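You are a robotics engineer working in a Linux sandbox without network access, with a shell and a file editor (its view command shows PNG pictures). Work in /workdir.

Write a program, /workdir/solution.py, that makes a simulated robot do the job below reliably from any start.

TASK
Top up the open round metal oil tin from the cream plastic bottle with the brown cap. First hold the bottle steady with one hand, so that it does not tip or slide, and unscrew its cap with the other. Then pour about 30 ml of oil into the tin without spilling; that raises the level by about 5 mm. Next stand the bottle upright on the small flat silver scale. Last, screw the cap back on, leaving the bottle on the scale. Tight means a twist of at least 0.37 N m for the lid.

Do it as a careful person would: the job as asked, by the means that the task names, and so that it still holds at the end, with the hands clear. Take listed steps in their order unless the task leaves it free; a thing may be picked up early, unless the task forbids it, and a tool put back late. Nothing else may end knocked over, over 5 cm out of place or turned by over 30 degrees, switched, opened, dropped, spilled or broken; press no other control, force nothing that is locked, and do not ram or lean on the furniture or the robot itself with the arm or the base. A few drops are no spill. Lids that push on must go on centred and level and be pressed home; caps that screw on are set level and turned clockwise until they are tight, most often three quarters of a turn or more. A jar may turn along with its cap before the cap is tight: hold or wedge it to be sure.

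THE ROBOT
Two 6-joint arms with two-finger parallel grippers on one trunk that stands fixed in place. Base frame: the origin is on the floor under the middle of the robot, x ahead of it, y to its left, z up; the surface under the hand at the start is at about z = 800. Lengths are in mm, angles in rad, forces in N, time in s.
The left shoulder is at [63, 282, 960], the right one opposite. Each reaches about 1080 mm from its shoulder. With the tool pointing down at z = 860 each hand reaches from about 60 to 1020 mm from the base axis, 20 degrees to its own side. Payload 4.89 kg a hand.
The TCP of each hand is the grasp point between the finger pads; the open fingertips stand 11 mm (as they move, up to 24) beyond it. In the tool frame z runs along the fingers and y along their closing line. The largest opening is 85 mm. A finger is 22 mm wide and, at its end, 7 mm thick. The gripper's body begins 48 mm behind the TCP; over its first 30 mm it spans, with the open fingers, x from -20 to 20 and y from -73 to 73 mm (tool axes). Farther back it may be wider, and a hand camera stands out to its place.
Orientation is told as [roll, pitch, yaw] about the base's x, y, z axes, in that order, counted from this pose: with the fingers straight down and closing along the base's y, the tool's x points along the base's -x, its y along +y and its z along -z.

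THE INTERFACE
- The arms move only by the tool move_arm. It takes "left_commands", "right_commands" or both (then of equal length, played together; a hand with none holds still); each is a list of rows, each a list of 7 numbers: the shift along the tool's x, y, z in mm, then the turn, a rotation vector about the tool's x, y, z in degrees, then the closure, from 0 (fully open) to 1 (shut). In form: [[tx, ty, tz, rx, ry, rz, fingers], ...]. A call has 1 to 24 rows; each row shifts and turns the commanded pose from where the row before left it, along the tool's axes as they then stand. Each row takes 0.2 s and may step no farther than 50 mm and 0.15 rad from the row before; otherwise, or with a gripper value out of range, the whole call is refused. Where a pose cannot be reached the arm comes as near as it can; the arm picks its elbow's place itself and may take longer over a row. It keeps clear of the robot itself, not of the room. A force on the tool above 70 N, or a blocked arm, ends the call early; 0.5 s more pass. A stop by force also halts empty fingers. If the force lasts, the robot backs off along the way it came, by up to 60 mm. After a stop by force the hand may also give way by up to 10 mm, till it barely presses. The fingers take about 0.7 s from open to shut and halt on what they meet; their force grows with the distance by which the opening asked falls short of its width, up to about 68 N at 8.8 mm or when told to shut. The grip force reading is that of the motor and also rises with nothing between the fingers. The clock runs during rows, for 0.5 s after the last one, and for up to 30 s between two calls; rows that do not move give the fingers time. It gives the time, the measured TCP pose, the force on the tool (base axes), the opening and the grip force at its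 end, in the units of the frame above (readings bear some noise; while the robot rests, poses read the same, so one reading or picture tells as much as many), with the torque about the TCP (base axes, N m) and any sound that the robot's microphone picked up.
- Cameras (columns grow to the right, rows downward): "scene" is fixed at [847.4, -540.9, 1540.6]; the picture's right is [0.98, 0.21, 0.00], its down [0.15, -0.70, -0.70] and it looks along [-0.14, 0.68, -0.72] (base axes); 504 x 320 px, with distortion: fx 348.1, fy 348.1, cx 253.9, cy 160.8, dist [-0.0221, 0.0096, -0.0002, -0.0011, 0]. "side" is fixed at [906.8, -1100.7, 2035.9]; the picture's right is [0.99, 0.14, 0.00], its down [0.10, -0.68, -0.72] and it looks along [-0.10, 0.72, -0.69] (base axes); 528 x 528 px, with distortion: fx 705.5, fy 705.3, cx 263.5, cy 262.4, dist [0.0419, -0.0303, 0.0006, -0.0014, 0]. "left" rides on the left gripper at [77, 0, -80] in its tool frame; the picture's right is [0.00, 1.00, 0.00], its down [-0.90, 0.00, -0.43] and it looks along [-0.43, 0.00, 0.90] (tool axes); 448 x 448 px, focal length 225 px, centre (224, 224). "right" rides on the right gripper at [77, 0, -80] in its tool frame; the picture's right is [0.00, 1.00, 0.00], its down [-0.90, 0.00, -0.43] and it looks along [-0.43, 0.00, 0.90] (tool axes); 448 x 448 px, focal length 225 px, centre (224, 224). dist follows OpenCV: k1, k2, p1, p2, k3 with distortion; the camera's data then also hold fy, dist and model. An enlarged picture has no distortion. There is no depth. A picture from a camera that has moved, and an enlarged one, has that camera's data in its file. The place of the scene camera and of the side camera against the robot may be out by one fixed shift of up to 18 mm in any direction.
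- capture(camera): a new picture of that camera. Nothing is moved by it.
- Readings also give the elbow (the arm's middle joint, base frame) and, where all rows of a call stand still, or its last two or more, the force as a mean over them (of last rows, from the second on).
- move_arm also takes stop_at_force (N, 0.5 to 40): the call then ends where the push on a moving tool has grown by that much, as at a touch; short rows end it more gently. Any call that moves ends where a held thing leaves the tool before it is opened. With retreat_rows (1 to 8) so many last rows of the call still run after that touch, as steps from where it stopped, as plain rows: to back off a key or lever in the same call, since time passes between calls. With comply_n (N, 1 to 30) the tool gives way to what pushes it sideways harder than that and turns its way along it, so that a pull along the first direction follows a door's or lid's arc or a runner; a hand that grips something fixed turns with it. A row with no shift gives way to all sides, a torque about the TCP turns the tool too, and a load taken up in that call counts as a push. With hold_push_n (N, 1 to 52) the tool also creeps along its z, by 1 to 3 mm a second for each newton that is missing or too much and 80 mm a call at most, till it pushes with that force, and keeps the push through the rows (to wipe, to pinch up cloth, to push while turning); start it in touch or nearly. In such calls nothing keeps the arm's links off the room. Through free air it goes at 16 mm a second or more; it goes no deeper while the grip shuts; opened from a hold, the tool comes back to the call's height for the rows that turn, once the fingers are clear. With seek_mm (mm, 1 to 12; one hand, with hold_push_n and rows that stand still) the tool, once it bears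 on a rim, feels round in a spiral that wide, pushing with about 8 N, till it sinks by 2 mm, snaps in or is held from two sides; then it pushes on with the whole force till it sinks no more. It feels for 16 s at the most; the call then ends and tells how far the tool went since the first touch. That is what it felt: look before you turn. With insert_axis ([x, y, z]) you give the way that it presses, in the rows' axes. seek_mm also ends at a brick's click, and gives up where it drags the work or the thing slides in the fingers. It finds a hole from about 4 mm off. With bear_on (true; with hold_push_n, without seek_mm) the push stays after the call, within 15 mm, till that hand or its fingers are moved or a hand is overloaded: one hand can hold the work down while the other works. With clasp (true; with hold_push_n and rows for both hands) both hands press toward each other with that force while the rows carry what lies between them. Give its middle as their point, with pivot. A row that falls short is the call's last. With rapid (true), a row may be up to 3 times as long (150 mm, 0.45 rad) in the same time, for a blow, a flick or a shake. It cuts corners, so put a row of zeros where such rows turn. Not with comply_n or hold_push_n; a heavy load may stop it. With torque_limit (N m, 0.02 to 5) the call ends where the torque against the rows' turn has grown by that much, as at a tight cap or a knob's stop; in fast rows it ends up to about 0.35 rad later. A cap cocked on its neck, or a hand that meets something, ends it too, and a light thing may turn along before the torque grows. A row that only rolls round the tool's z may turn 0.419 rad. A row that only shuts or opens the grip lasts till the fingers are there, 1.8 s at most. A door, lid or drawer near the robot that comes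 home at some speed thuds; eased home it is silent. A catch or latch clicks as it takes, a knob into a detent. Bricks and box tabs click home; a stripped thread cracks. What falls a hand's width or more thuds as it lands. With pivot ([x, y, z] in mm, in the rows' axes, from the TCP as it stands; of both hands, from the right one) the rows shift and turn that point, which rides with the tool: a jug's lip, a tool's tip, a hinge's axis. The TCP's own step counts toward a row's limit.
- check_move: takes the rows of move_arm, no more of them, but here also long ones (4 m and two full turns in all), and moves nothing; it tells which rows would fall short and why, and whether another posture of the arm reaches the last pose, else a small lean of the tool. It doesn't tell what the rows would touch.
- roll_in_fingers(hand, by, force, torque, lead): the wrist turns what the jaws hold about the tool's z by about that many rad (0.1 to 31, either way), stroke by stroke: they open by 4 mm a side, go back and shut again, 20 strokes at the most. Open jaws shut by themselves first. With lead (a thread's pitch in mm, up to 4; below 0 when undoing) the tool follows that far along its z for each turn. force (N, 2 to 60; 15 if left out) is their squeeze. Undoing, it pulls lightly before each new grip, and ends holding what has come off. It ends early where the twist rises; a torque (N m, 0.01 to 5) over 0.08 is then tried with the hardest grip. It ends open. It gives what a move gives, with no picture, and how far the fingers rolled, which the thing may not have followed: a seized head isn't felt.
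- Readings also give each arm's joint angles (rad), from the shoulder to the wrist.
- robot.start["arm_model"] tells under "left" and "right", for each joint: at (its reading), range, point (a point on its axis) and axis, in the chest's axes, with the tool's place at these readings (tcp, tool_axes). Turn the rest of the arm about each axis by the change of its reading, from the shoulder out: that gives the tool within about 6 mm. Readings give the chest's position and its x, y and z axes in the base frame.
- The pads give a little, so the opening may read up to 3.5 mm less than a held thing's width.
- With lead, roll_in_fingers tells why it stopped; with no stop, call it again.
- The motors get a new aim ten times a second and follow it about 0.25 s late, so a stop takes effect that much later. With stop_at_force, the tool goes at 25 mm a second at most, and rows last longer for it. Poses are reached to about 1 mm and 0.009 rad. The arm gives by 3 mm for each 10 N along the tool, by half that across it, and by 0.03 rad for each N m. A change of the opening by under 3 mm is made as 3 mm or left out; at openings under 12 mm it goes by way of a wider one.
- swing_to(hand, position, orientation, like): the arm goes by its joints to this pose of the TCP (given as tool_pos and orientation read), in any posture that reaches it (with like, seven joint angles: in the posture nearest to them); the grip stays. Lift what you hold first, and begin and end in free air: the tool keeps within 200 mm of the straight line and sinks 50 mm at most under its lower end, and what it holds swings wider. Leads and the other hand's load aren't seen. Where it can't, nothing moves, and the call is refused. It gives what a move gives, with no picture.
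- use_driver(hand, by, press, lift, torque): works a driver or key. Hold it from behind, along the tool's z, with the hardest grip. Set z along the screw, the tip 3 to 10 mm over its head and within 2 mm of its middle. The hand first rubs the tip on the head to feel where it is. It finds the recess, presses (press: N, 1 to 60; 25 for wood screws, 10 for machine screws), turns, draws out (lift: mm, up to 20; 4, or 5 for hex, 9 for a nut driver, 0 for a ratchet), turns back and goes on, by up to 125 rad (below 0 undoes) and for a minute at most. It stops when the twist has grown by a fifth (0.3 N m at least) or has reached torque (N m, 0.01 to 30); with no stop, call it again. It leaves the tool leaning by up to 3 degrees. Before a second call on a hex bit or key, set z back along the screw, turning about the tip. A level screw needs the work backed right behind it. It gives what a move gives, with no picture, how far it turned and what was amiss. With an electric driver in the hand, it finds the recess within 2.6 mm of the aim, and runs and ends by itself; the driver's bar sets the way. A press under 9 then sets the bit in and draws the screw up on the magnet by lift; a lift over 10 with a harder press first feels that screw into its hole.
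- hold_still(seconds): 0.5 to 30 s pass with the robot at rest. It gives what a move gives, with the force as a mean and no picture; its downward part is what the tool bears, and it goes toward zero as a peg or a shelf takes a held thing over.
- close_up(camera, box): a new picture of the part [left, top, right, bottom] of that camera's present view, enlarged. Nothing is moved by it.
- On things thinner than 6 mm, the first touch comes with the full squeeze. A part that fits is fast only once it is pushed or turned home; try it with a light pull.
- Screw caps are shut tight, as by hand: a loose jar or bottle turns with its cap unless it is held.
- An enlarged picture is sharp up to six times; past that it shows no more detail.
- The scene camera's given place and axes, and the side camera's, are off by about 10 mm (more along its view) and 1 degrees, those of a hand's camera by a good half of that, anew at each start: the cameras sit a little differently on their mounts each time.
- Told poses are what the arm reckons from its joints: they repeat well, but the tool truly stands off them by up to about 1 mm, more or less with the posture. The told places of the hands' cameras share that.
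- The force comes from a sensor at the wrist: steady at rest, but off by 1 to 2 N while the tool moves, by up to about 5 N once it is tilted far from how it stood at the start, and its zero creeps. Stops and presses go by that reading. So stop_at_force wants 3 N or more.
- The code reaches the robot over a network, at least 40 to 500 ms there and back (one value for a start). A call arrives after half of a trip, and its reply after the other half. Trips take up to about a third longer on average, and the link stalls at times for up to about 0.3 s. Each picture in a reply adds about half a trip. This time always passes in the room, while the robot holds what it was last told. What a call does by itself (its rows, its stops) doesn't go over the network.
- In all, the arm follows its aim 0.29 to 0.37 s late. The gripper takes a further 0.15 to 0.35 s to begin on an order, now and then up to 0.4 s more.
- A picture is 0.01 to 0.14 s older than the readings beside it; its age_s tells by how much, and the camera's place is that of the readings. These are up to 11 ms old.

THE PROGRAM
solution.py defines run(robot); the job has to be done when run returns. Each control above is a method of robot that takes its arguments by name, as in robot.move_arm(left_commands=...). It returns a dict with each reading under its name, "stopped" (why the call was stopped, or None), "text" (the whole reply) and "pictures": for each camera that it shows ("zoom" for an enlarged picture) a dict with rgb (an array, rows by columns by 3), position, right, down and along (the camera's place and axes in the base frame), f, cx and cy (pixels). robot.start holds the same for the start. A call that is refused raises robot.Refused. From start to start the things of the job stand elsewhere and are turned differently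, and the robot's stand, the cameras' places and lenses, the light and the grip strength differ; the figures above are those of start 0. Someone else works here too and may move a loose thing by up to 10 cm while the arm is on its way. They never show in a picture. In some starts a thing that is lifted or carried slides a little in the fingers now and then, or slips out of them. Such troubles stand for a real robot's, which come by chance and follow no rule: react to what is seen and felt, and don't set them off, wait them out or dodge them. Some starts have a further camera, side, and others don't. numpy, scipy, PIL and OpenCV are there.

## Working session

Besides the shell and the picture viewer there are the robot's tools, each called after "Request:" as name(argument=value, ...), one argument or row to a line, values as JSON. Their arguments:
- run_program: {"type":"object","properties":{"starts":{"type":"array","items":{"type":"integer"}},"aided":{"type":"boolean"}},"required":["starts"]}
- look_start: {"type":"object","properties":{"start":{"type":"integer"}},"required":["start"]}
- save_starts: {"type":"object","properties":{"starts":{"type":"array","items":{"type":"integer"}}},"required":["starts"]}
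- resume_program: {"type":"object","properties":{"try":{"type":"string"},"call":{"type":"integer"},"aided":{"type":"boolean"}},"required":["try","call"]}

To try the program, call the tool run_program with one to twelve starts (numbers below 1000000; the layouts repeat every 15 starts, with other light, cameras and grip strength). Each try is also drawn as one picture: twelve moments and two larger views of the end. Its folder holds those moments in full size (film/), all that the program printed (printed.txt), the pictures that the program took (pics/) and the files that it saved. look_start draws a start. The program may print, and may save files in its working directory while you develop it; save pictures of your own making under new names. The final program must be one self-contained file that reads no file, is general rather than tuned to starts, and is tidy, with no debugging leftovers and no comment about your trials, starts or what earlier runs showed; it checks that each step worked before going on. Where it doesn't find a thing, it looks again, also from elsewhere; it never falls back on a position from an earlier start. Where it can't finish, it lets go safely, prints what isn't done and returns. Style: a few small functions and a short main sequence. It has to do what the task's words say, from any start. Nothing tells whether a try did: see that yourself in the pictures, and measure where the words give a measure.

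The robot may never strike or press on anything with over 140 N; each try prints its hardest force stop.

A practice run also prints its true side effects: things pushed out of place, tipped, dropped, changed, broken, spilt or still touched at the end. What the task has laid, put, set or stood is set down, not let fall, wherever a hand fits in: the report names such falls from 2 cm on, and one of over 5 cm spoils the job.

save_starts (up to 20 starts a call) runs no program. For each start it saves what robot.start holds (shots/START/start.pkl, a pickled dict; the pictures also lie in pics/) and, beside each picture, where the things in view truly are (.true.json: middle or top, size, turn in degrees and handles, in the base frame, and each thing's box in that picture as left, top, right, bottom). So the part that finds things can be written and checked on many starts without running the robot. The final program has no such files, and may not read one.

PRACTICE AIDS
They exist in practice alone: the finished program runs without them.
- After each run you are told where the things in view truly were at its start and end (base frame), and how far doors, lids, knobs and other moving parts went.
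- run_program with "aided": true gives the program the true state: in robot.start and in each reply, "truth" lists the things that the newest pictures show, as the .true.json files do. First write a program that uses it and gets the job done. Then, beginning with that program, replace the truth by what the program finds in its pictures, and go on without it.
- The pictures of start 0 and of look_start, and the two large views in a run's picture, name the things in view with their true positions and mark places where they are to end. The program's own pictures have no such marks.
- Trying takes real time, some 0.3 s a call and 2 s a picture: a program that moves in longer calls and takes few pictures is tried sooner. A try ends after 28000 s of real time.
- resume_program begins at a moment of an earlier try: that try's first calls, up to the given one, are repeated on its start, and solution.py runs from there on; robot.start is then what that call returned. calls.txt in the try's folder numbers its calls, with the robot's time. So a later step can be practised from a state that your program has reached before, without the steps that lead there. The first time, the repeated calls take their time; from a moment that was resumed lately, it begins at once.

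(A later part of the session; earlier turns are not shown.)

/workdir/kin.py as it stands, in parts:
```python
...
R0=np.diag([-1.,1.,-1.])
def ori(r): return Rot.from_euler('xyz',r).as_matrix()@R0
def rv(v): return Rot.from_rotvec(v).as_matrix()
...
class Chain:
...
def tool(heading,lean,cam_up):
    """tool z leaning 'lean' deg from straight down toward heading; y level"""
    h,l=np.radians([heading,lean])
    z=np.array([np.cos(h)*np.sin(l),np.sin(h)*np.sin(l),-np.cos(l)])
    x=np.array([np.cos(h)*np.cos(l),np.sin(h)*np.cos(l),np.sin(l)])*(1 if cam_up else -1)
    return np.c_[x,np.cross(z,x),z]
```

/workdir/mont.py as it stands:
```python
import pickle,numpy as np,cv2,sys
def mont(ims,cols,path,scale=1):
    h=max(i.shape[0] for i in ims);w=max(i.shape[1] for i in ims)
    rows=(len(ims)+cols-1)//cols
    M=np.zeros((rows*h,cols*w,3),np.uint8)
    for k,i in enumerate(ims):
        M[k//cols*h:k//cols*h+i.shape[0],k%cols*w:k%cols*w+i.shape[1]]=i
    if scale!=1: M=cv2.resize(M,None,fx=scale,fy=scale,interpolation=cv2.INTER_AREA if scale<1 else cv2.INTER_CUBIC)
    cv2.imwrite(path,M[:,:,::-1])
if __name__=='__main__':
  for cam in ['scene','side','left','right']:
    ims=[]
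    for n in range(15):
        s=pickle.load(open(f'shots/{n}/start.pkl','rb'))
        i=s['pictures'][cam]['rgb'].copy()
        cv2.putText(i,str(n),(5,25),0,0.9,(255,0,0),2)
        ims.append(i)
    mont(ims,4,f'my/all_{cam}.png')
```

```bash
cd /workdir; cut -c1-420 runs/003_start9/printed.txt | grep -v -E '^(chest|left_elbow|right_elbow)' | head -75; ls runs/003_start9/pics; cat runs/003_start9/calls.txt; ls
```

```text
/workdir/runs/003_start9 ['.link', 'solution.py', 'printed.txt', 'pics']
[{'name': 'bottle of rust guard oil', 'centre': [713.0, 150.0, 879.0], 'size': [56.0, 56.0, 158.0], 'yaw': -159.0, 'tilt': 0, 'foot_top_z': [800.0, 958.0]}, {'name': 'open oil tin', 'centre': [853.0, 94.0, 820.0], 'size': [90.0, 90.0, 40.0], 'yaw': 141.0, 'tilt': 0, 'foot_top_z': [800.0, 840.0]}, {'name': 'small parts scale pan', 'top': [853.0, -100.0, 818.0], 'size': [146.0, 140.0], 'yaw': -90.0}, {'name': 'lid', 'c
1.56 times; it has an f, cx and cy of its own {'position': array([ 697.9,  728.9, 1457.6]), 'right': array([-0.9981,  0.0612,  0.    ]), 'down': array([ 0.034 ,  0.5554, -0.8309]), 'along': array([-0.0508, -0.8293, -0.5565]), 'f': 1097.9, 'cx': 160.8, 'cy': 286.3, 'age_s': 0.083} (528, 528, 3)
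4.07 times; it has an f, cx and cy of its own {'position': array([ 697.9,  728.9, 1457.6]), 'right': array([-0.9981,  0.0612,  0.    ]), 'down': array([ 0.034 ,  0.5554, -0.8309]), 'along': array([-0.0508, -0.8293, -0.5565]), 'f': 2870.3, 'cx': 444.4, 'cy': -302.2, 'age_s': 0.098} (528, 528, 3)
5.30 times; it has an f, cx and cy of its own {'position': array([ 697.9,  728.9, 1457.6]), 'right': array([-0.9981,  0.0612,  0.    ]), 'down': array([ 0.034 ,  0.5554, -0.8309]), 'along': array([-0.0508, -0.8293, -0.5565]), 'f': 3737.9, 'cx': 1088.5, 'cy': -509.1, 'age_s': 0.089} (528, 528, 3)
time: 3.1
left_tool_pos: [631.3, 350.7, 1132.7]
left_orientation: [0.0, -0.001, 0.0]
left_wrist_force: [0.2, 0.0, -0.5]
left_torque: [0.01, 0.02, -0.02]
left_width: 85.2
left_finger_force: 0.0
left_joint angles: [-0.113, 0.159, 0.0, 1.424, 1.585, 1.571, -0.115]
right_tool_pos: [550.7, -222.9, 1136.6]
right_orientation: [0.0, 0.0, 0.0]
right_wrist_force: [0.0, 0.3, -0.3]
right_torque: [-0.04, 0.0, 0.01]
right_width: 85.2
right_finger_force: 0.1
right_joint angles: [0.126, 0.045, 0.0, 1.541, 1.587, 1.571, 0.126]
left joints allow a turn about the tool's z of: [2.793, -3.142]
time: 6.0
left_tool_pos: [631.3, 350.7, 1132.6]
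left_orientation: [0.0, 0.0, 0.0]
left_wrist_force: [0.2, 0.2, -0.6]
left_mean force: [-0.04, -0.1, -0.54]
left_torque: [-0.03, 0.03, 0.0]
left_width: 85.2
left_finger_force: 0.0
left_joint angles: [-0.113, 0.159, 0.0, 1.424, 1.585, 1.571, -0.115]
right_tool_pos: [550.7, -222.9, 1136.5]
right_orientation: [0.0, 0.0, 0.0]
right_wrist_force: [0.1, 0.4, -0.2]
right_mean force: [0.09, 0.3, -0.18]
right_torque: [-0.06, 0.01, -0.01]
right_width: 85.2
right_finger_force: 0.0
right_joint angles: [0.126, 0.045, 0.0, 1.541, 1.587, 1.571, 0.126]
{'stopped': None, 'time': 6.0, 'left_tool_pos': [631.3, 350.7, 1132.6], 'left_orientation': [0.0, 0.0, 0.0], 'left_wrist_force': [0.2, 0.2, -0.6], 'left_mean force': [-0.04, -0.1, -0.54], 'left_torque': [-0.03, 0.03, 0.0], 'left_width': 85.2, 'left_finger_force': 0.0, 'left_joint angles': [-0.113, 0.159, 0.0, 1.424, 1.585, 1.571, -0.115], 'left_elbow': [128.0, 420.9, 1379.9], 'right_tool_pos': [550.7, -222.9, 1136.5]
left hand would fall short: row 2 (row 2: joint 3 at its end (1 is at the shoulder); short by 664.0 mm and 0.0 rad; no clear posture reaches the last pose from here)
dict_keys(['stopped', 'text', 'left hand would fall short', 'truth', 'pictures'])
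taken dict_keys(['stopped', 'text', 'taken', 'truth', 'pictures'])
time: 10.8
left_tool_pos: [600.1, 250.3, 1049.7]
left_orientation: [0.007, 1.401, 2.623]
left_wrist_force: [4.8, -0.9, 0.8]
left_torque: [0.07, 0.24, -0.36]
left_width: 85.2
left_finger_force: 0.1
left_joint angles: [-0.26, -0.012, 0.0, 2.11, 0.29, -0.798, -0.166]
right_tool_pos: [550.8, -222.9, 1136.5]
right_orientation: [0.0, 0.0, 0.0]
right_wrist_force: [1.0, 0.2, -0.2]
right_torque: [-0.04, 0.14, 0.0]
right_width: 85.2
right_finger_force: 0.0
right_joint angles: [0.126, 0.045, 0.0, 1.541, 1.587, 1.571, 0.126]
000_left.json
000_left.png
000_right.json
000_right.png
000_scene.json
000_scene.png
000_side.json
000_side.png
001_zoom.json
001_zoom.png
002_zoom.json
002_zoom.png
003_zoom.json
003_zoom.png
008_left.json
008_left.png
010_side.json
010_side.png
012_scene.json
012_scene.png
013_left.json
013_left.png
1 0.2 s close_up
2 0.8 s close_up
3 1.3 s close_up
4 3.1 s move_arm
5 6.0 s hold_still
6 6.3 s check_move
7 6.7 s capture
8 10.8 s swing_to
9 11.1 s capture
10 11.7 s capture
11 12.2 s capture
dev
kin.py
mont.py
my
pics
runs
shots
solution.py
start0
survey.py
t1.py
```

```bash
cd /workdir; python3 -c "
from mont import *
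d='runs/003_start9/pics/'
mont([cv2.imread(d+f)[:,:,::-1] for f in ['001_zoom.png','002_zoom.png','003_zoom.png','010_side.png','012_scene.png','013_left.png']],3,'my/a.png')"
```

```text
(no output)
```

View /workdir/my/a.png

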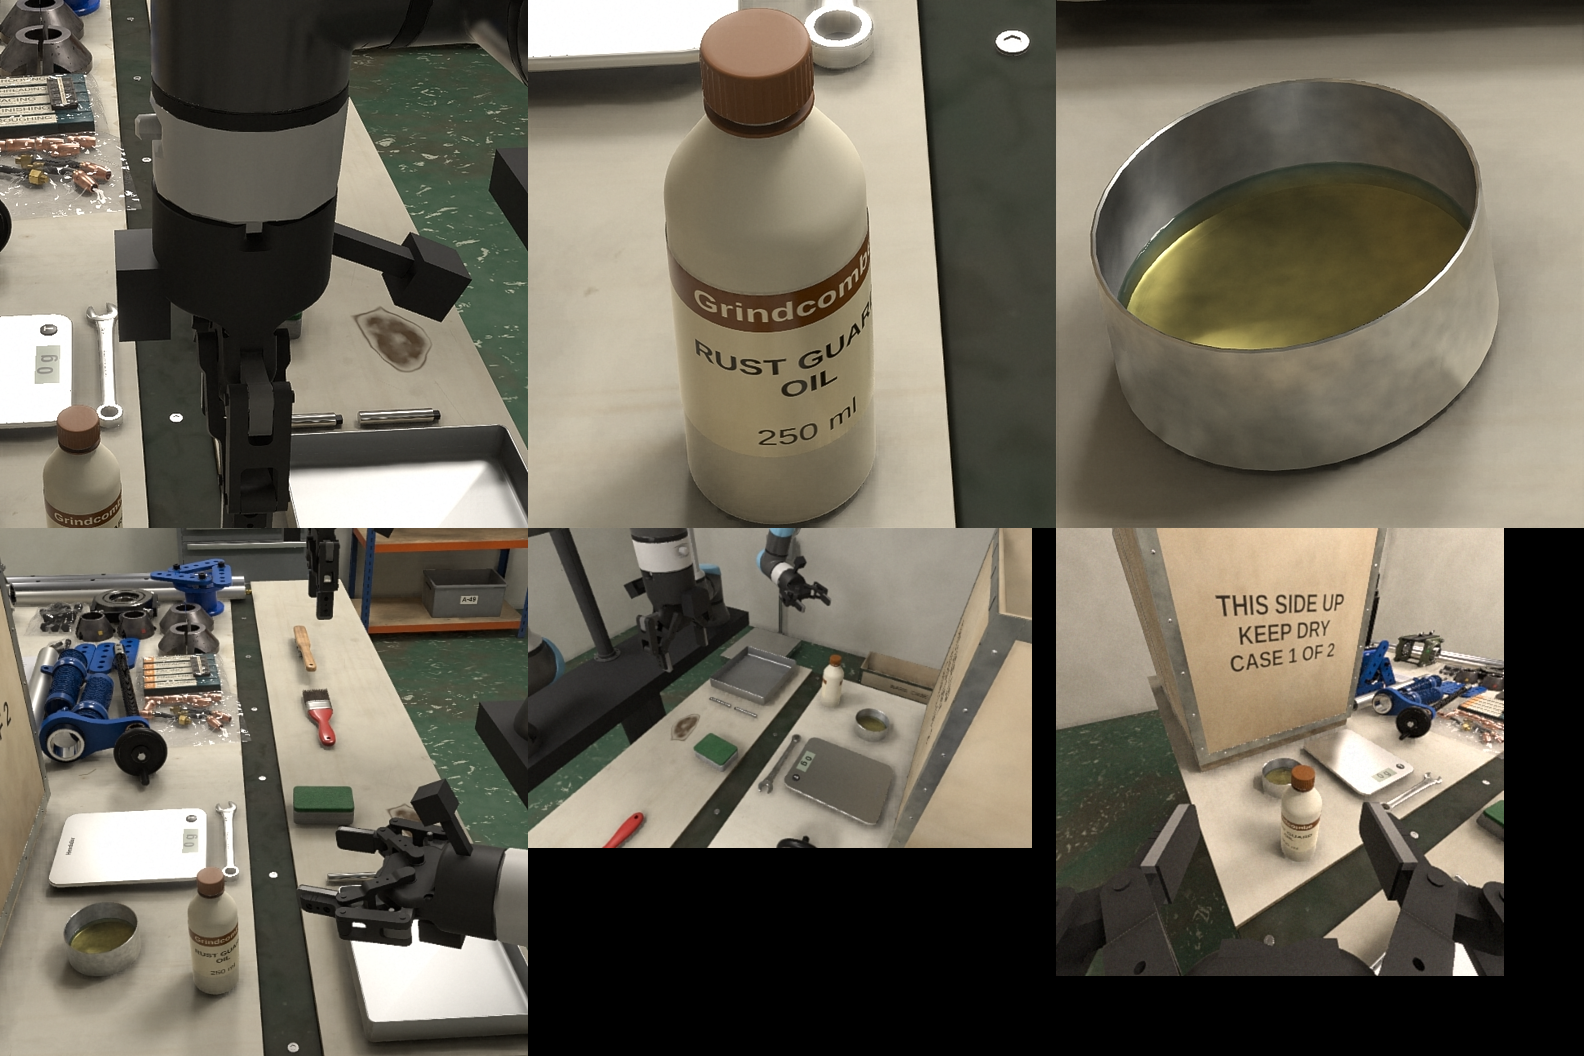

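```bash
cd /workdir; sed -n '1,/^def tool/p' kin.py >/dev/null; cat > dev/lib0.py <<'E'
class Arm:
    def __init__(s,robot,hand):
        s.robot,s.hand=robot,hand; s.chain=Chain(robot.start,hand); s.read(robot.start)
        s.grip=0.0 if s.width>80 else 1.0
    def read(s,r):
        h=s.hand; s.r=r
        s.p=np.array(r[h+'_tool_pos']); s.R=ori(r[h+'_orientation']); s.width=r[h+'_width']
        s.F=np.array(r[h+'_wrist_force']); s.T=np.array(r[h+'_torque']); s.q=np.array(r[h+'_joint angles'])[s.chain.idx]
        s.Fm=np.array(r.get(h+'_mean force',s.F))
    def rows(s,poses,step=40,turn=0.13):
        p,R=s.p,s.R; out=[]
        for P,Q in poses:
            w=Rot.from_matrix(R.T@Q).as_rotvec()
            n=int(max(1,np.ceil(np.linalg.norm(P-p)/step),np.ceil(np.linalg.norm(w)/turn)))
            for k in range(n):
                out.append([*((R@rv(w*k/n)).T@(P-p)/n),*np.degrees(w/n),s.grip])
            p,R=np.array(P,float),Q
        return out
    def send(s,rows,**kw):
        for k in range(0,len(rows),24):
            r=s.robot.move_arm(**{s.hand+'_commands':[[float(v) for v in x] for x in rows[k:k+24]]},**kw); s.read(r)
            if r['stopped']: print('  stopped:',r['stopped']); break
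            extra=[k for k in r if not k.startswith(('left_','right_','chest')) and k not in('time','text','stopped','pictures','truth') and 'allow a turn' not in k]
            if extra: print('  extra',{k:r[k] for k in extra})
        return r
    def go(s,p,R=None,step=40,turn=0.13,**kw): return s.send(s.rows([(np.array(p,float),s.R if R is None else R)],step,turn),**kw)
    def jaws(s,width,n=1):
        s.grip=float(np.clip(1-width/85,0,1)); return s.send([[0,0,0,0,0,0,s.grip]]*n)
    def still(s,n=4): return s.send([[0,0,0,0,0,0,s.grip]]*n)
    def swing(s,p,R,like):
        r=s.robot.swing_to(hand=s.hand,position=[float(v) for v in p],orientation=[float(v) for v in Rot.from_matrix(R@R0.T).as_euler('xyz')],like=like); s.read(r); return r
    def log(s,tag=''):
        print(f"{tag} t={s.r['time']} {s.hand} p={s.p} F={s.F} Fm={s.Fm} T={s.T} w={s.width} g={s.r[s.hand+'_finger_force']}")
def Rz(d): return rv([0,0,np.radians(d)])
def truth(robot,cams=('side','scene')):
    T={}
    for c in cams:
        for t in robot.capture(camera=c).get('truth',[]): T[t['name']]=t
    return T
def project(p,X):
    d=np.array(X,float)-p['position']; z=d@p['along']
    return np.array([p['cx']+p['f']*(d@p['right'])/z,p['cy']+p['f']*(d@p['down'])/z])
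def zoom(robot,cam,X,r):
    p=robot.capture(camera=cam)['pictures'][cam]; u=project(p,X); r=r*p['f']/((np.array(X)-p['position'])@p['along']); h,w=p['rgb'].shape[:2]
    return robot.close_up(camera=cam,box=[int(max(0,u[0]-r)),int(max(0,u[1]-r)),int(min(w,u[0]+r)),int(min(h,u[1]+r))])['pictures']['zoom']
np.set_printoptions(precision=2,suppress=True,linewidth=200)
E
cat > dev/ex2.py <<'E'
def run(robot):
    L,R=Arm(robot,'left'),Arm(robot,'right')
    T={t['name']:t for t in robot.start['truth']}
    b=np.array(T['bottle of rust guard oil']['centre']); b[2]=800
    hl=-25; RL=tool(hl,80,True); d=np.array([np.cos(np.radians(hl)),np.sin(np.radians(hl)),0])
    g=b+[0,0,78]
    L.swing(g-110*d+[0,0,130],RL,[0.05,0.5,0,1.7,0.6,-1.1,0]); L.log('swung')
    L.go(g-70*d+[0,0,15],RL); L.log('pre'); robot.capture(camera='left')
    L.go(g,RL,step=20); L.log('at'); robot.capture(camera='left')
    L.jaws(62); L.log('62')
    L.jaws(54); L.log('54')
    L.jaws(0); L.log('shut'); robot.capture(camera='left')
    c=b+[0,0,153]; lean=25
    def pose(h,dz=0):
        Q=tool(h,lean,False); return c+[0,0,dz]-11*Q[:,2],Q
    p,Q=pose(20,70); R.grip=1-44/85
    R.go(p,Q); R.log('above'); robot.capture(camera='right')
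    p,Q=pose(20); R.go(p,Q,step=15); R.still(); R.log('down'); robot.capture(camera='right'); robot.capture(camera='left')
    zoom(robot,'side',c,130)
    for k in range(10):
        R.jaws(0); R.still(); R.log('shut'); 
        if k==0: robot.capture(camera='right')
        p0,Q0=R.p.copy(),R.R.copy()
        for j in range(1,3):
            poses=[(c+Rz(a)@(p0-c),Rz(a)@Q0) for a in np.arange(1,7)*5+30*(j-1)]
            R.send(R.rows(poses)); R.log(f'turn {k} {j}')
        R.send([[*(R.R.T@[0,0,2]),0,0,0,1]]+[[0,0,0,0,0,0,1]]*3); R.log('pull')
        T=truth(robot,('left',)); print(T.get('lid'),T.get('bottle of rust guard oil'))
        if R.Fm[2]>-1.5:
            R.send([[*(R.R.T@[0,0,3]),0,0,0,1]]+[[0,0,0,0,0,0,1]]*3); R.log('pull more')
            if R.Fm[2]>-2.5: break
        R.jaws(44)
        R.send(R.rows([pose(h) for h in range(73,19,-7)]+[pose(20)])); R.log('back')
    R.go(R.p+[0,0,30],step=10); R.log('lifted'); robot.capture(camera='right'); robot.capture(camera='left')
    zoom(robot,'left',c,35); zoom(robot,'right',c+[0,0,15],40)
E
cat kin.py dev/lib0.py dev/ex2.py > solution.py
```

```text
(no output)
```

Request:
run_program(
  starts=[9],
  aided=true,
)

```text
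start 9: the program ran to its end; ended at 105 s after 65 calls; force stops 0; side effects: oil bottle is still touched; oil bottle/cap is still touched; picture: runs/004_start9/film.png
truly, at the start (base frame, mm): bottle of rust guard oil middle [713.0, 150.0, 879.0], turned -159.0 degrees; open oil tin middle [853.0, 94.0, 820.0], turned 141.0 degrees; small parts scale pan top [853.0, -100.0, 818.0], turned -90.0 degrees; lid middle [713.0, 150.0, 953.0], turned -159.0 degrees; cleaning sponge middle [540.0, -180.0, 816.0]; spanner middle [693.0, -120.0, 804.0], turned -89.0 degrees; small parts scale tare button middle [749.0, -155.0, 819.0], slid to -0.0 (shut 0.0, open 2.0); round boring tool bit middle [517.0, -15.0, 806.0], turned -90.0 degrees; steel parts tray middle [450.0, 145.0, 817.0], turned -90.0 degrees; round boring tool bit middle [427.0, -15.0, 806.0], turned -90.0 degrees; oiling brush middle [500.0, -500.0, 808.0], turned -90.0 degrees; nozzle of the short torch neck middle [710.0, -483.0, 809.0], turned -148.0 degrees; small parts scale middle [835.0, -100.0, 809.0], turned -90.0 degrees
truly, at the end (base frame, mm): bottle of rust guard oil middle [713.0, 150.0, 879.0], turned -159.0 degrees; open oil tin middle [853.0, 94.0, 820.0], turned 141.0 degrees; small parts scale pan top [853.0, -100.0, 818.0], turned -90.0 degrees; lid middle [713.0, 150.0, 990.0], turned 141.0 degrees; round boring tool bit middle [517.0, -15.0, 806.0], turned -90.0 degrees; steel parts tray middle [450.0, 145.0, 817.0], turned -90.0 degrees; small parts scale middle [835.0, -100.0, 809.0], turned -90.0 degrees; spanner middle [693.0, -120.0, 804.0], turned -89.0 degrees; small parts scale tare button middle [749.0, -155.0, 819.0], slid to -0.0 (shut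 0.0, open 2.0); round boring tool bit middle [427.0, -15.0, 806.0], turned -90.0 degrees; cleaning sponge middle [540.0, -180.0, 816.0]
truly, parts that move: small parts scale tare button slides from 0 (shut) to 2 (open) mm: -0 at the start, -0 to -0 on the way, -0 at the end
w=29.2 g=78.7
turn 2 2 t=65.8 right p=[711.9 144.4 965.2] F=[2.1 1.2 1.7] Fm=[2.1 1.2 1.7] T=[-0.01  0.14  0.06] w=29.2 g=78.3
pull t=67.7 right p=[712.  144.5 965.4] F=[ 2.3  1.6 -4.4] Fm=[ 2.38  1.12 -2.87] T=[-0.09  0.13  0.11] w=29.2 g=78.4
{'name': 'lid', 'centre': [713.0, 150.0, 956.0], 'size': [30.0, 30.0, 16.0], 'yaw': 21.0, 'tilt': 0, 'foot_top_z': [948.0, 964.0]} {'name': 'bottle of rust guard oil', 'centre': [713.0, 150.0, 879.0], 'size': [56.0, 56.0, 158.0], 'yaw': -159.0, 'tilt': 0, 'foot_top_z': [800.0, 958.0]}
back t=72.6 right p=[708.4 148.3 963.3] F=[ 0.4  0.7 -1.4] Fm=[ 0.4  0.7 -1.4] T=[-0.05 -0.04 -0.01] w=43.6 g=0.1
shut t=76.2 right p=[708.5 148.2 963.5] F=[ 0.2  0.3 -1. ] Fm=[ 0.11  0.42 -0.95] T=[-0.02 -0.06  0.  ] w=29.2 g=79.1
turn 3 1 t=78.4 right p=[710.2 146.3 963.8] F=[ 0.5  1.1 -1.7] Fm=[ 0.5  1.1 -1.7] T=[-0.06 -0.01 -0.05] w=29.2 g=79.1
turn 3 2 t=80.6 right p=[711.9 145.  964. ] F=[1.9 1.4 2.3] Fm=[1.9 1.4 2.3] T=[-0.04  0.06  0.  ] w=29.2 g=78.7
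pull t=82.5 right p=[712.1 145.1 964.2] F=[ 1.9  1.1 -3.1] Fm=[ 1.88  1.38 -2.1 ] T=[-0.05  0.09  0.05] w=29.2 g=78.9
{'name': 'lid', 'centre': [713.0, 150.0, 956.0], 'size': [30.0, 30.0, 16.0], 'yaw': 81.0, 'tilt': 0, 'foot_top_z': [948.0, 964.0]} {'name': 'bottle of rust guard oil', 'centre': [713.0, 150.0, 879.0], 'size': [56.0, 56.0, 158.0], 'yaw': -159.0, 'tilt': 0, 'foot_top_z': [800.0, 958.0]}
back t=87.4 right p=[708.5 148.9 962.7] F=[ 0.   0.5 -0.8] Fm=[ 0.   0.5 -0.8] T=[-0.04 -0.06 -0.03] w=44.4 g=0.0
shut t=91.0 right p=[708.4 148.6 962.8] F=[ 0.7 -0.4 -1.1] Fm=[ 0.7  -0.49 -1.12] T=[-0.1  -0.06 -0.04] w=29.2 g=79.3
turn 4 1 t=93.2 right p=[709.4 146.8 963.5] F=[1.4 0.1 0.9] Fm=[1.4 0.1 0.9] T=[-0.08 -0.03 -0.05] w=29.2 g=79.2
turn 4 2 t=95.4 right p=[711.6 145.4 963.1] F=[1.7 1.2 2.1] Fm=[1.7 1.2 2.1] T=[-0.08  0.13  0.05] w=29.2 g=78.7
pull t=97.2 right p=[711.6 145.3 963.2] F=[ 1.9  1.1 -0.9] Fm=[ 1.77  1.16 -0.17] T=[-0.06  0.17  0.08] w=29.2 g=78.7
{'name': 'lid', 'centre': [713.0, 150.0, 957.0], 'size': [30.0, 30.0, 16.0], 'yaw': 141.0, 'tilt': 0, 'foot_top_z': [948.0, 965.0]} {'name': 'bottle of rust guard oil', 'centre': [713.0, 150.0, 879.0], 'size': [56.0, 56.0, 158.0], 'yaw': -159.0, 'tilt': 0, 'foot_top_z': [800.0, 958.0]}
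pull more t=99.6 right p=[711.7 145.4 966.2] F=[ 1.1  0.5 -1.4] Fm=[ 1.05  0.38 -1.34] T=[0.04 0.11 0.05] w=29.2 g=79.1
lifted t=101.2 right p=[711.8 145.2 997.2] F=[ 1.7  1.1 -1.9] Fm=[ 1.7  1.1 -1.9] T=[-0.02  0.18  0.08] w=29.2 g=78.6
```

```bash
cd /workdir; head -26 runs/004_start9/printed.txt | cut -c1-200; ls runs/004_start9/pics/*.png | xargs -n1 basename | tr '\n' ' '; cat > mm.py <<'E'
import sys,cv2,glob,os
from mont import mont
# usage: mm.py run cols scale name-patterns...
d=glob.glob(f'runs/{sys.argv[1]}_*')[0]
fs=[]
for a in sys.argv[4:]: fs+=sorted(glob.glob(f'{d}/pics/{a}*.png'))
ims=[]
for f in fs:
    i=cv2.imread(f)[:,:,::-1].copy(); i=cv2.resize(i,(448,int(448*i.shape[0]/i.shape[1])),interpolation=cv2.INTER_AREA); cv2.putText(i,os.path.basename(f)[:-4],(4,16),0,0.55,(255,0,0),2); ims.append(i)
mont(ims,int(sys.argv[2]),'my/a.png',float(sys.argv[3]))
E
```

```text
swung t=4.0 left p=[ 613.4  196.6 1008.1] F=[ 4.8 -0.5  0.1] Fm=[ 4.8 -0.5  0.1] T=[ 0.01  0.16 -0.36] w=85.2 g=0.1
pre t=5.9 left p=[648.6 179.1 893. ] F=[5.4 0.1 0.4] Fm=[5.4 0.1 0.4] T=[ 0.02  0.23 -0.46] w=85.2 g=0.0
at t=8.2 left p=[712.9 150.9 877.9] F=[4.9 0.8 0.3] Fm=[4.9 0.8 0.3] T=[-0.01  0.19 -0.52] w=85.2 g=0.2
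62 t=10.6 left p=[712.9 150.7 877.7] F=[ 4.8  0.  -0.1] Fm=[4.61 0.29 0.14] T=[-0.03  0.15 -0.43] w=62.4 g=0.2
54 t=12.2 left p=[712.9 150.7 877.7] F=[4.7 0.1 0.3] Fm=[4.54 0.27 0.11] T=[-0.01  0.19 -0.42] w=54.4 g=0.0
shut t=14.6 left p=[712.8 150.7 877.8] F=[4.1 0.5 0.2] Fm=[4.29 0.25 0.3 ] T=[-0.05  0.18 -0.46] w=53.6 g=79.0
above t=18.6 right p=[ 708.7  148.5 1032.9] F=[-0.5  0.1 -0.7] Fm=[-0.5  0.1 -0.7] T=[ 0.02 -0.11 -0.01] w=44.0 g=0.1
down t=22.9 right p=[709.1 148.4 962.6] F=[ 0.2  1.4 -0.6] Fm=[ 0.29  1.32 -0.56] T=[-0.16 -0.03 -0.05] w=44.0 g=0.1
shut t=29.0 right p=[709.2 148.2 962.8] F=[ 0.   1.  -0.7] Fm=[ 0.12  1.16 -0.52] T=[-0.12 -0.05 -0.04] w=29.2 g=78.7
turn 0 1 t=31.7 right p=[710.4 146.5 963.3] F=[ 1.1  1.3 -1.5] Fm=[ 1.1  1.3 -1.5] T=[-0.09  0.07 -0.02] w=29.2 g=78.5
turn 0 2 t=34.0 right p=[712.2 145.3 963.4] F=[1.3 2.  2.4] Fm=[1.3 2.  2.4] T=[-0.18  0.15  0.04] w=29.2 g=78.6
pull t=35.8 right p=[712.3 145.4 963.5] F=[ 1.6  1.5 -3.3] Fm=[ 1.72  1.85 -2.48] T=[-0.15  0.15  0.07] w=29.2 g=78.9
{'name': 'lid', 'centre': [713.0, 150.0, 954.0], 'size': [30.0, 30.0, 16.0], 'yaw': -99.0, 'tilt': 0, 'foot_top_z': [946.0, 962.0]} {'name': 'bottle of rust guard oil', 'centre': [713.0, 150.0, 879.0]
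back t=40.8 right p=[709.4 148.5 962.9] F=[-0.4  1.2 -0.5] Fm=[-0.4  1.2 -0.5] T=[-0.13 -0.08 -0.06] w=44.4 g=0.1
shut t=44.4 right p=[709.3 148.5 962.9] F=[ 0.3  0.4 -0.4] Fm=[ 0.08  0.42 -0.33] T=[-0.14 -0.01 -0.06] w=29.2 g=78.6
turn 1 1 t=46.6 right p=[710.  147.  963.4] F=[1.6 0.1 1.2] Fm=[1.6 0.1 1.2] T=[-0.14  0.06 -0.07] w=29.2 g=79.1
turn 1 2 t=48.8 right p=[712.  145.7 963.9] F=[1.9 0.3 1.6] Fm=[1.9 0.3 1.6] T=[0.02 0.06 0.  ] w=29.2 g=78.4
pull t=50.6 right p=[712.1 145.7 963.9] F=[ 1.7  0.6 -1.2] Fm=[ 1.84  0.56 -0.8 ] T=[0.01 0.08 0.03] w=29.2 g=78.4
{'name': 'lid', 'centre': [713.0, 150.0, 955.0], 'size': [30.0, 30.0, 16.0], 'yaw': -39.0, 'tilt': 0, 'foot_top_z': [947.0, 963.0]} {'name': 'bottle of rust guard oil', 'centre': [713.0, 150.0, 879.0]
pull more t=53.0 right p=[712.1 146.2 965.3] F=[ 2.4 -0.6 -7.1] Fm=[ 2.31 -0.58 -6.84] T=[-0.07  0.07  0.05] w=29.2 g=78.3
back t=57.8 right p=[708.1 148.3 964.3] F=[-0.1  1.2 -1.2] Fm=[-0.1  1.2 -1.2] T=[-0.12 -0.08 -0.06] w=43.6 g=0.0
shut t=61.4 right p=[708.  148.1 964.4] F=[ 0.8 -0.4 -0.9] Fm=[ 0.68 -0.37 -0.68] T=[-0.12 -0.06 -0.04] w=29.2 g=78.6
turn 2 1 t=63.6 right p=[709.5 145.6 964.9] F=[ 0.7  0.1 -0.9] Fm=[ 0.7  0.1 -0.9] T=[-0.08  0.01 -0.03] w=29.2 g=78.7
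turn 2 2 t=65.8 right p=[711.9 144.4 965.2] F=[2.1 1.2 1.7] Fm=[2.1 1.2 1.7] T=[-0.01  0.14  0.06] w=29.2 g=78.3
pull t=67.7 right p=[712.  144.5 965.4] F=[ 2.3  1.6 -4.4] Fm=[ 2.38  1.12 -2.87] T=[-0.09  0.13  0.11] w=29.2 g=78.4
{'name': 'lid', 'centre': [713.0, 150.0, 956.0], 'size': [30.0, 30.0, 16.0], 'yaw': 21.0, 'tilt': 0, 'foot_top_z': [948.0, 964.0]} {'name': 'bottle of rust guard oil', 'centre': [713.0, 150.0, 879.0],
000_left.png 000_right.png 000_scene.png 000_side.png 004_left.png 006_left.png 011_left.png 014_right.png 017_right.png 018_left.png 020_side.png 021_zoom.png 025_right.png 030_left.png 040_left.png 052_left.png 062_left.png 073_left.png 076_right.png 077_left.png 078_left.png 080_zoom.png 081_right.png 082_zoom.png 
```

```bash
cd /workdir; python3 mm.py 004 4 1 004 006 011 014 017 018 021 025 076 077 080 082
```

```text
(no output)
```

View /workdir/my/a.png

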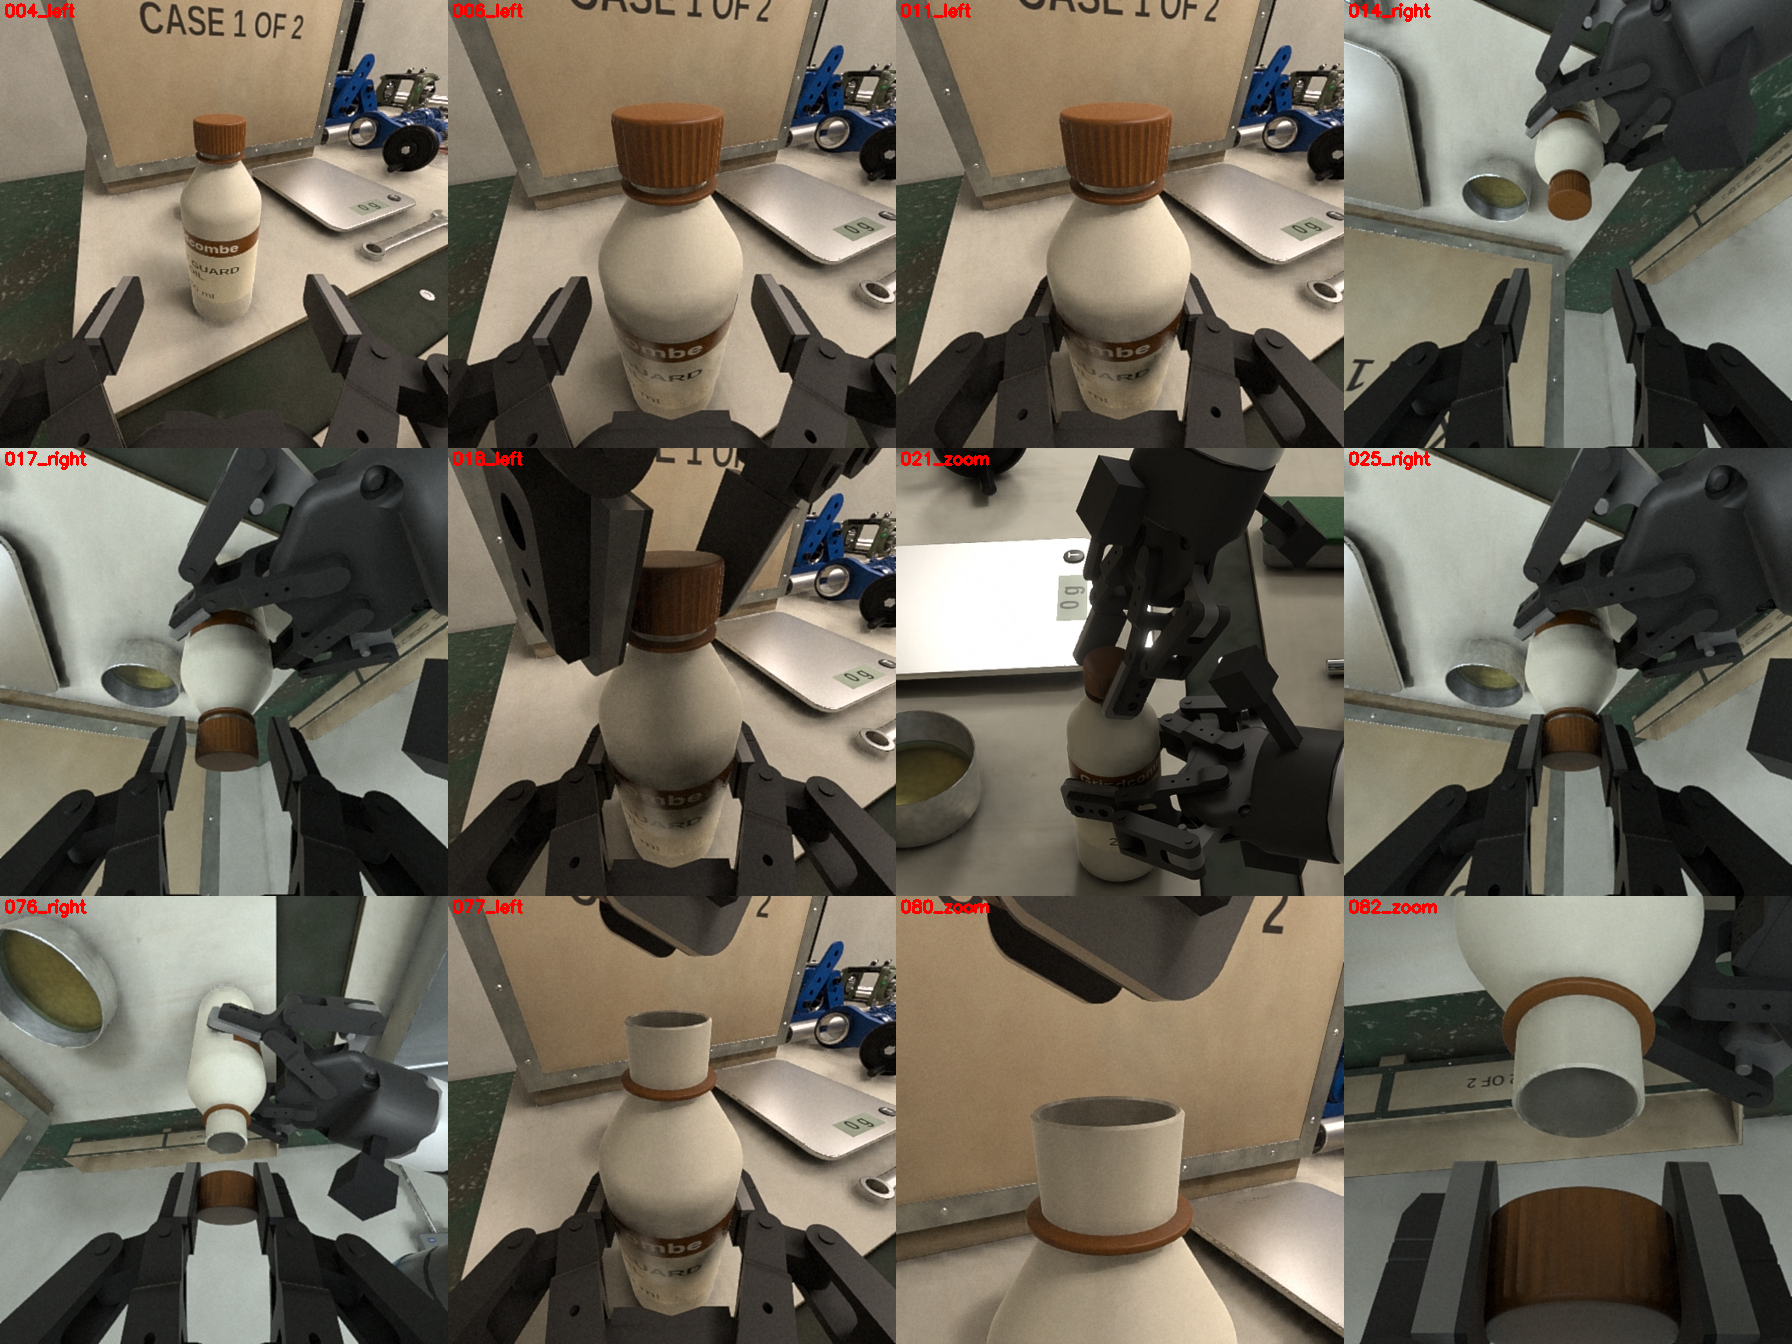

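```bash
cd /workdir; cat > dev/ex3.py <<'E'
def run(robot):
    L,R=Arm(robot,'left'),Arm(robot,'right')
    b=np.array([713,150,800.]); tin=np.array([853,94,800.]); pan=np.array([853,-100,818.])
    u=L.R.T@[0,0,1]; m=L.R.T@(b+[0,0,158]-L.p); foot=L.R.T@(b-L.p)
    R.go(R.p+[-30,-60,80]); R.go([600,-300,1080],tool(20,25,False))
    def weigh():
        Q=tool(-30,80,True)
        L.go(pan+[0,0,50]-Q@foot,Q); L.still(); L.log('over')
        L.go(pan+[0,0,6]-Q@foot,Q); L.go(pan+[0,0,-4]-Q@foot,Q,step=1.5,stop_at_force=3); L.log('touch'); L.still(); L.log('still');L.still(); L.log('still')
        L.jaws(80); robot.hold_still(seconds=2); zoom(robot,'side',pan+[-104,0,0],50)
        L.jaws(0); L.go(L.p+[0,0,70])
    L.read(robot.hold_still(seconds=3)); L.log('on table')
    L.go(L.p+[0,0,70]); L.read(robot.hold_still(seconds=3)); L.log('lifted')
    weigh()
    def pose(roll,h=5):
        Q=tool(h,80,True)@Rz(roll); a=Q@u
        down=np.array([0,0,-1.])+a[2]*a; down/=np.linalg.norm(down)+1e-9
        e=a*[1,1,0]; e/=np.linalg.norm(e)+1e-9
        tilt=np.arccos(a[2]); lipz=max(890,845+158*np.cos(tilt)+17*np.sin(tilt))
        return tin*[1,1,0]+[0,0,lipz]-8*e-Q@m-12*down,Q,np.degrees(tilt)
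    L.send(L.rows([pose(r)[:2] for r in (10,20,30,40)])); L.log('40')
    Q=tool(60,25,False); cam=tin+[-110,-220,210]
    R.go(cam-Q@[77,0,-80],Q); R.log('view'); robot.capture(camera='side')
    pr=robot.capture(camera='right')['pictures']['right']; uu=project(pr,tin+[0,0,45]); box=[int(uu[0]-45),int(uu[1]-45),int(uu[0]+45),int(uu[1]+45)]
    for r in list(range(45,66,5))+list(range(67,92,2)):
        p,Q,t=pose(r); L.go(p,Q,turn=0.04); L.still(6); L.log(f'roll {r} tilt {t:.1f}')
        robot.close_up(camera='right',box=box); robot.capture(camera='left')
    L.send(L.rows([pose(r)[:2] for r in (85,80,70,60,50,40,30,20,10)]))
    robot.close_up(camera='right',box=box)
    R.go([600,-300,1080],tool(20,25,False))
    weigh()
E
cat kin.py dev/lib0.py dev/ex3.py > solution.py
```

```text
(no output)
```

Request:
resume_program(
  try="runs/004_start9",
  call=65,
  aided=true,
)

```text
start 9: the program ran to its end; ended at 259 s after 108 calls; force stops 0; side effects: oil bottle is still touched; oil bottle/cap is still touched; picture: runs/005_start9/film.png
truly, at the start (base frame, mm): bottle of rust guard oil middle [713.0, 150.0, 879.0], turned -159.0 degrees; open oil tin middle [853.0, 94.0, 820.0], turned 141.0 degrees; small parts scale pan top [853.0, -100.0, 818.0], turned -90.0 degrees; lid middle [713.0, 150.0, 953.0], turned -159.0 degrees; cleaning sponge middle [540.0, -180.0, 816.0]; spanner middle [693.0, -120.0, 804.0], turned -89.0 degrees; small parts scale tare button middle [749.0, -155.0, 819.0], slid to -0.0 (shut 0.0, open 2.0); round boring tool bit middle [517.0, -15.0, 806.0], turned -90.0 degrees; steel parts tray middle [450.0, 145.0, 817.0], turned -90.0 degrees; round boring tool bit middle [427.0, -15.0, 806.0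], turned -90.0 degrees; oiling brush middle [500.0, -500.0, 808.0], turned -90.0 degrees; nozzle of the short torch neck middle [710.0, -483.0, 809.0], turned -148.0 degrees; small parts scale middle [835.0, -100.0, 809.0], turned -90.0 degrees
truly, at the end (base frame, mm): bottle of rust guard oil middle [854.0, -101.0, 967.0], turned -165.0 degrees; open oil tin middle [853.0, 94.0, 820.0], turned 141.0 degrees; small parts scale pan top [853.0, -100.0, 818.0], turned -90.0 degrees; lid middle [602.0, -298.0, 1077.0], turned 73.0 degrees; small parts scale middle [835.0, -100.0, 809.0], turned -90.0 degrees; small parts scale tare button middle [749.0, -155.0, 819.0], slid to -0.0 (shut 0.0, open 2.0); spanner middle [693.0, -120.0, 804.0], turned -89.0 degrees; cleaning sponge middle [540.0, -180.0, 816.0]; bearing ring of the feed bracket middle [973.0, -372.0, 846.0], turned to 0.0 degrees (shut 0.0, open 360.0); feed bracket with lead screw middle [924.0, -396.0, 845.0], turned 10.0 degrees; nozzle of the short torch neck middle [710.0, -483.0, 809.0], turned -148.0 degrees; oiling brush middle [500.0, -500.0, 808.0], turned -90.0 degrees; nozzle of the long torch neck middle [696.0, -510.0, 809.0], turned -128.0 degrees; short torch neck middle [743.0, -501.0, 809.0], turned -148.0 degrees; round boring tool bit middle [517.0, -15.0, 806.0], turned -90.0 degrees; bag of torch necks and nozzles middle [764.0, -511.0, 805.0]
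truly, parts that move: small parts scale tare button slides from 0 (shut) to 2 (open) mm: -0 at the start, -0 to -0 on the way, -0 at the end; bearing ring of the feed bracket turns from 0 (shut) to 360 (open) degrees: 0 at the start, 0 to 0 on the way, 0 at the end; wing nut of the short-handled threaded sleeve turns from -1440 (shut) to 7743 (open) degrees: -0.3 at the start, -0.3 to -0.3 on the way, -0.3 at the end
   0.14 0.12] w=53.6 g=77.4
roll 65 tilt 63.8 t=170.7 left p=[855.1 179.6 905.4] F=[ 4.4 -0.5 -1.8] Fm=[ 4.84 -0.51 -1.63] T=[-0.03  0.14  0.  ] w=53.6 g=76.2
roll 67 tilt 65.7 t=175.2 left p=[855.  180.3 904.1] F=[ 4.7 -0.6 -1.7] Fm=[ 4.57 -0.83 -1.82] T=[-0.02  0.15  0.02] w=53.6 g=76.3
roll 69 tilt 67.7 t=179.7 left p=[855.8 180.8 901.6] F=[ 4.5 -0.8 -2.2] Fm=[ 4.63 -0.73 -2.13] T=[-0.01  0.08  0.05] w=53.6 g=76.1
roll 71 tilt 69.7 t=184.2 left p=[855.6 181.9 899.9] F=[ 4.4 -0.8 -2.1] Fm=[ 4.52 -0.55 -1.86] T=[-0.01  0.08  0.03] w=53.6 g=76.2
roll 73 tilt 71.6 t=188.7 left p=[856.  182.3 897.8] F=[ 4.4 -0.1 -1.6] Fm=[ 4.63 -0.34 -1.65] T=[-0.03  0.15 -0.05] w=53.6 g=76.5
roll 75 tilt 73.6 t=193.2 left p=[857.3 182.1 895.5] F=[ 5.2 -0.6 -2. ] Fm=[ 4.82 -0.59 -1.77] T=[-0.02  0.12  0.03] w=53.6 g=76.5
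roll 77 tilt 75.5 t=197.8 left p=[857.1 183.1 893. ] F=[ 5.  -0.3 -1.6] Fm=[ 4.94 -0.28 -1.46] T=[-0.03  0.17 -0.02] w=53.6 g=76.6
roll 79 tilt 77.5 t=202.3 left p=[857.1 183.  890.4] F=[ 5.2 -0.5 -1.7] Fm=[ 4.99 -0.6  -1.83] T=[-0.03  0.16  0.  ] w=53.6 g=77.0
roll 81 tilt 79.4 t=206.8 left p=[858.2 182.6 888.9] F=[ 4.9 -0.2 -1.4] Fm=[ 4.57 -0.38 -1.51] T=[-0.03  0.2  -0.04] w=53.6 g=76.7
roll 83 tilt 81.4 t=211.3 left p=[858.9 183.5 889.9] F=[ 4.8 -0.5 -2.1] Fm=[ 4.72 -0.62 -1.83] T=[-0.02  0.08  0.  ] w=53.6 g=76.1
roll 85 tilt 83.3 t=215.8 left p=[859.4 182.7 893.1] F=[ 4.5 -0.4 -2.3] Fm=[ 4.39 -0.55 -2.15] T=[-0.01  0.06 -0.04] w=53.6 g=76.1
roll 87 tilt 85.3 t=220.4 left p=[859.3 182.8 896.6] F=[ 4.6 -1.  -1.5] Fm=[ 4.46 -0.67 -1.65] T=[0.   0.18 0.05] w=53.6 g=76.9
roll 89 tilt 87.2 t=224.9 left p=[859.5 182.9 898.7] F=[ 4.3 -0.8 -2. ] Fm=[ 4.34 -0.89 -2.07] T=[0.01 0.1  0.  ] w=53.6 g=75.9
roll 91 tilt 89.1 t=229.4 left p=[860.9 182.6 901.1] F=[ 4.5 -0.7 -2.4] Fm=[ 4.49 -0.55 -2.02] T=[-0.01  0.05  0.01] w=53.6 g=76.5
over t=242.1 left p=[851.8 -99.2 946.3] F=[ 4.3  0.1 -0.8] Fm=[ 4.27  0.27 -0.65] T=[ 0.02  0.21 -0.44] w=53.6 g=76.4
  stopped: stopped in row 5 (left hand): the force on the tool changed by as much as was asked; the commanded pose now lies on the row's line, as far along as the tool got
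touch t=245.3 left p=[853.8 -99.9 899.4] F=[ 4.2 -0.2  1.5] Fm=[ 4.2 -0.2  1.5] T=[ 0.09  0.27 -0.39] w=53.6 g=76.0
still t=247.1 left p=[853.8 -99.9 899.4] F=[ 4.5 -0.2  0.8] Fm=[ 4.4  -0.18  0.8 ] T=[ 0.06  0.24 -0.41] w=53.6 g=75.9
still t=248.9 left p=[853.8 -99.9 899.4] F=[ 4.3 -0.2  0.7] Fm=[ 4.37 -0.17  0.69] T=[ 0.07  0.24 -0.41] w=53.6 g=76.1
```

```bash
cd /workdir; head -12 runs/005_start9/printed.txt | cut -c1-200; ls runs/005_start9/pics/*.png | xargs -n1 basename | sed 's/.png//' | tr '\n' ' '
```

```text
on table t=113.0 left p=[713.2 150.6 877.7] F=[ 4.7 -0.8  0.4] Fm=[ 4.59 -0.69  0.31] T=[ 0.    0.18 -0.35] w=53.6 g=78.2
lifted t=118.3 left p=[713.1 150.4 947.9] F=[ 5.3 -0.2 -1.6] Fm=[ 4.89 -0.47 -1.54] T=[-0.02  0.14 -0.44] w=53.6 g=78.9
over t=122.8 left p=[852.7 -99.2 944.9] F=[ 4.7 -0.3 -0.7] Fm=[ 4.8   0.05 -0.98] T=[ 0.04  0.24 -0.44] w=53.6 g=78.7
  stopped: stopped in row 7 (left hand): the force on the tool changed by as much as was asked; the commanded pose now lies on the row's line, as far along as the tool got
touch t=126.5 left p=[853.2 -99.4 895.9] F=[4.8 0.  0.9] Fm=[4.8 0.  0.9] T=[ 0.03  0.21 -0.45] w=53.6 g=78.5
still t=128.3 left p=[853.2 -99.4 895.9] F=[ 4.9 -0.3  0.5] Fm=[ 4.85 -0.21  0.52] T=[ 0.04  0.22 -0.46] w=53.6 g=79.0
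still t=130.1 left p=[853.2 -99.4 895.9] F=[4.9 0.2 0.3] Fm=[ 4.79 -0.25  0.41] T=[ 0.02  0.22 -0.51] w=53.6 g=78.9
40 t=143.1 left p=[851.5 162.6 925.7] F=[ 4.7 -0.9 -1.7] Fm=[ 4.7 -0.9 -1.7] T=[-0.02  0.15  0.08] w=53.6 g=76.5
view t=146.1 right p=[794.3 -35.7 969.5] F=[ 0.9  0.  -1.6] Fm=[ 0.9  0.  -1.6] T=[0.09 0.05 0.04] w=29.2 g=78.5
roll 45 tilt 44.2 t=151.0 left p=[851.7 167.2 921.5] F=[ 4.7 -0.5 -1.5] Fm=[ 4.53 -0.7  -1.77] T=[-0.03  0.17  0.01] w=53.6 g=76.4
roll 50 tilt 49.1 t=155.9 left p=[852.3 170.8 917.6] F=[ 5.  -1.4 -1.7] Fm=[ 5.08 -1.19 -1.81] T=[-0.01  0.15  0.14] w=53.6 g=76.7
roll 55 tilt 54.0 t=160.8 left p=[853.3 174.1 914.7] F=[ 5.1 -0.8 -2.2] Fm=[ 4.94 -0.92 -1.91] T=[-0.02  0.1   0.04] w=53.6 g=76.6
083_zoom 101_side 102_zoom 108_side 109_right 113_zoom 114_left 117_zoom 118_left 122_zoom 123_left 126_zoom 127_left 131_zoom 132_left 135_zoom 136_left 140_zoom 141_left 144_zoom 145_left 148_zoom 149_left 153_zoom 154_left 157_zoom 158_left 162_zoom 163_left 166_zoom 167_left 171_zoom 172_left 175_zoom 176_left 179_zoom 180_left 184_zoom 185_left 188_zoom 189_left 192_zoom 203_side 204_zoom 
```

```bash
cd /workdir; python3 mm.py 005 4 0.9 102 204 108 109 131 149 157 158 166 167 175 176 188 189 192
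```

```text
(no output)
```

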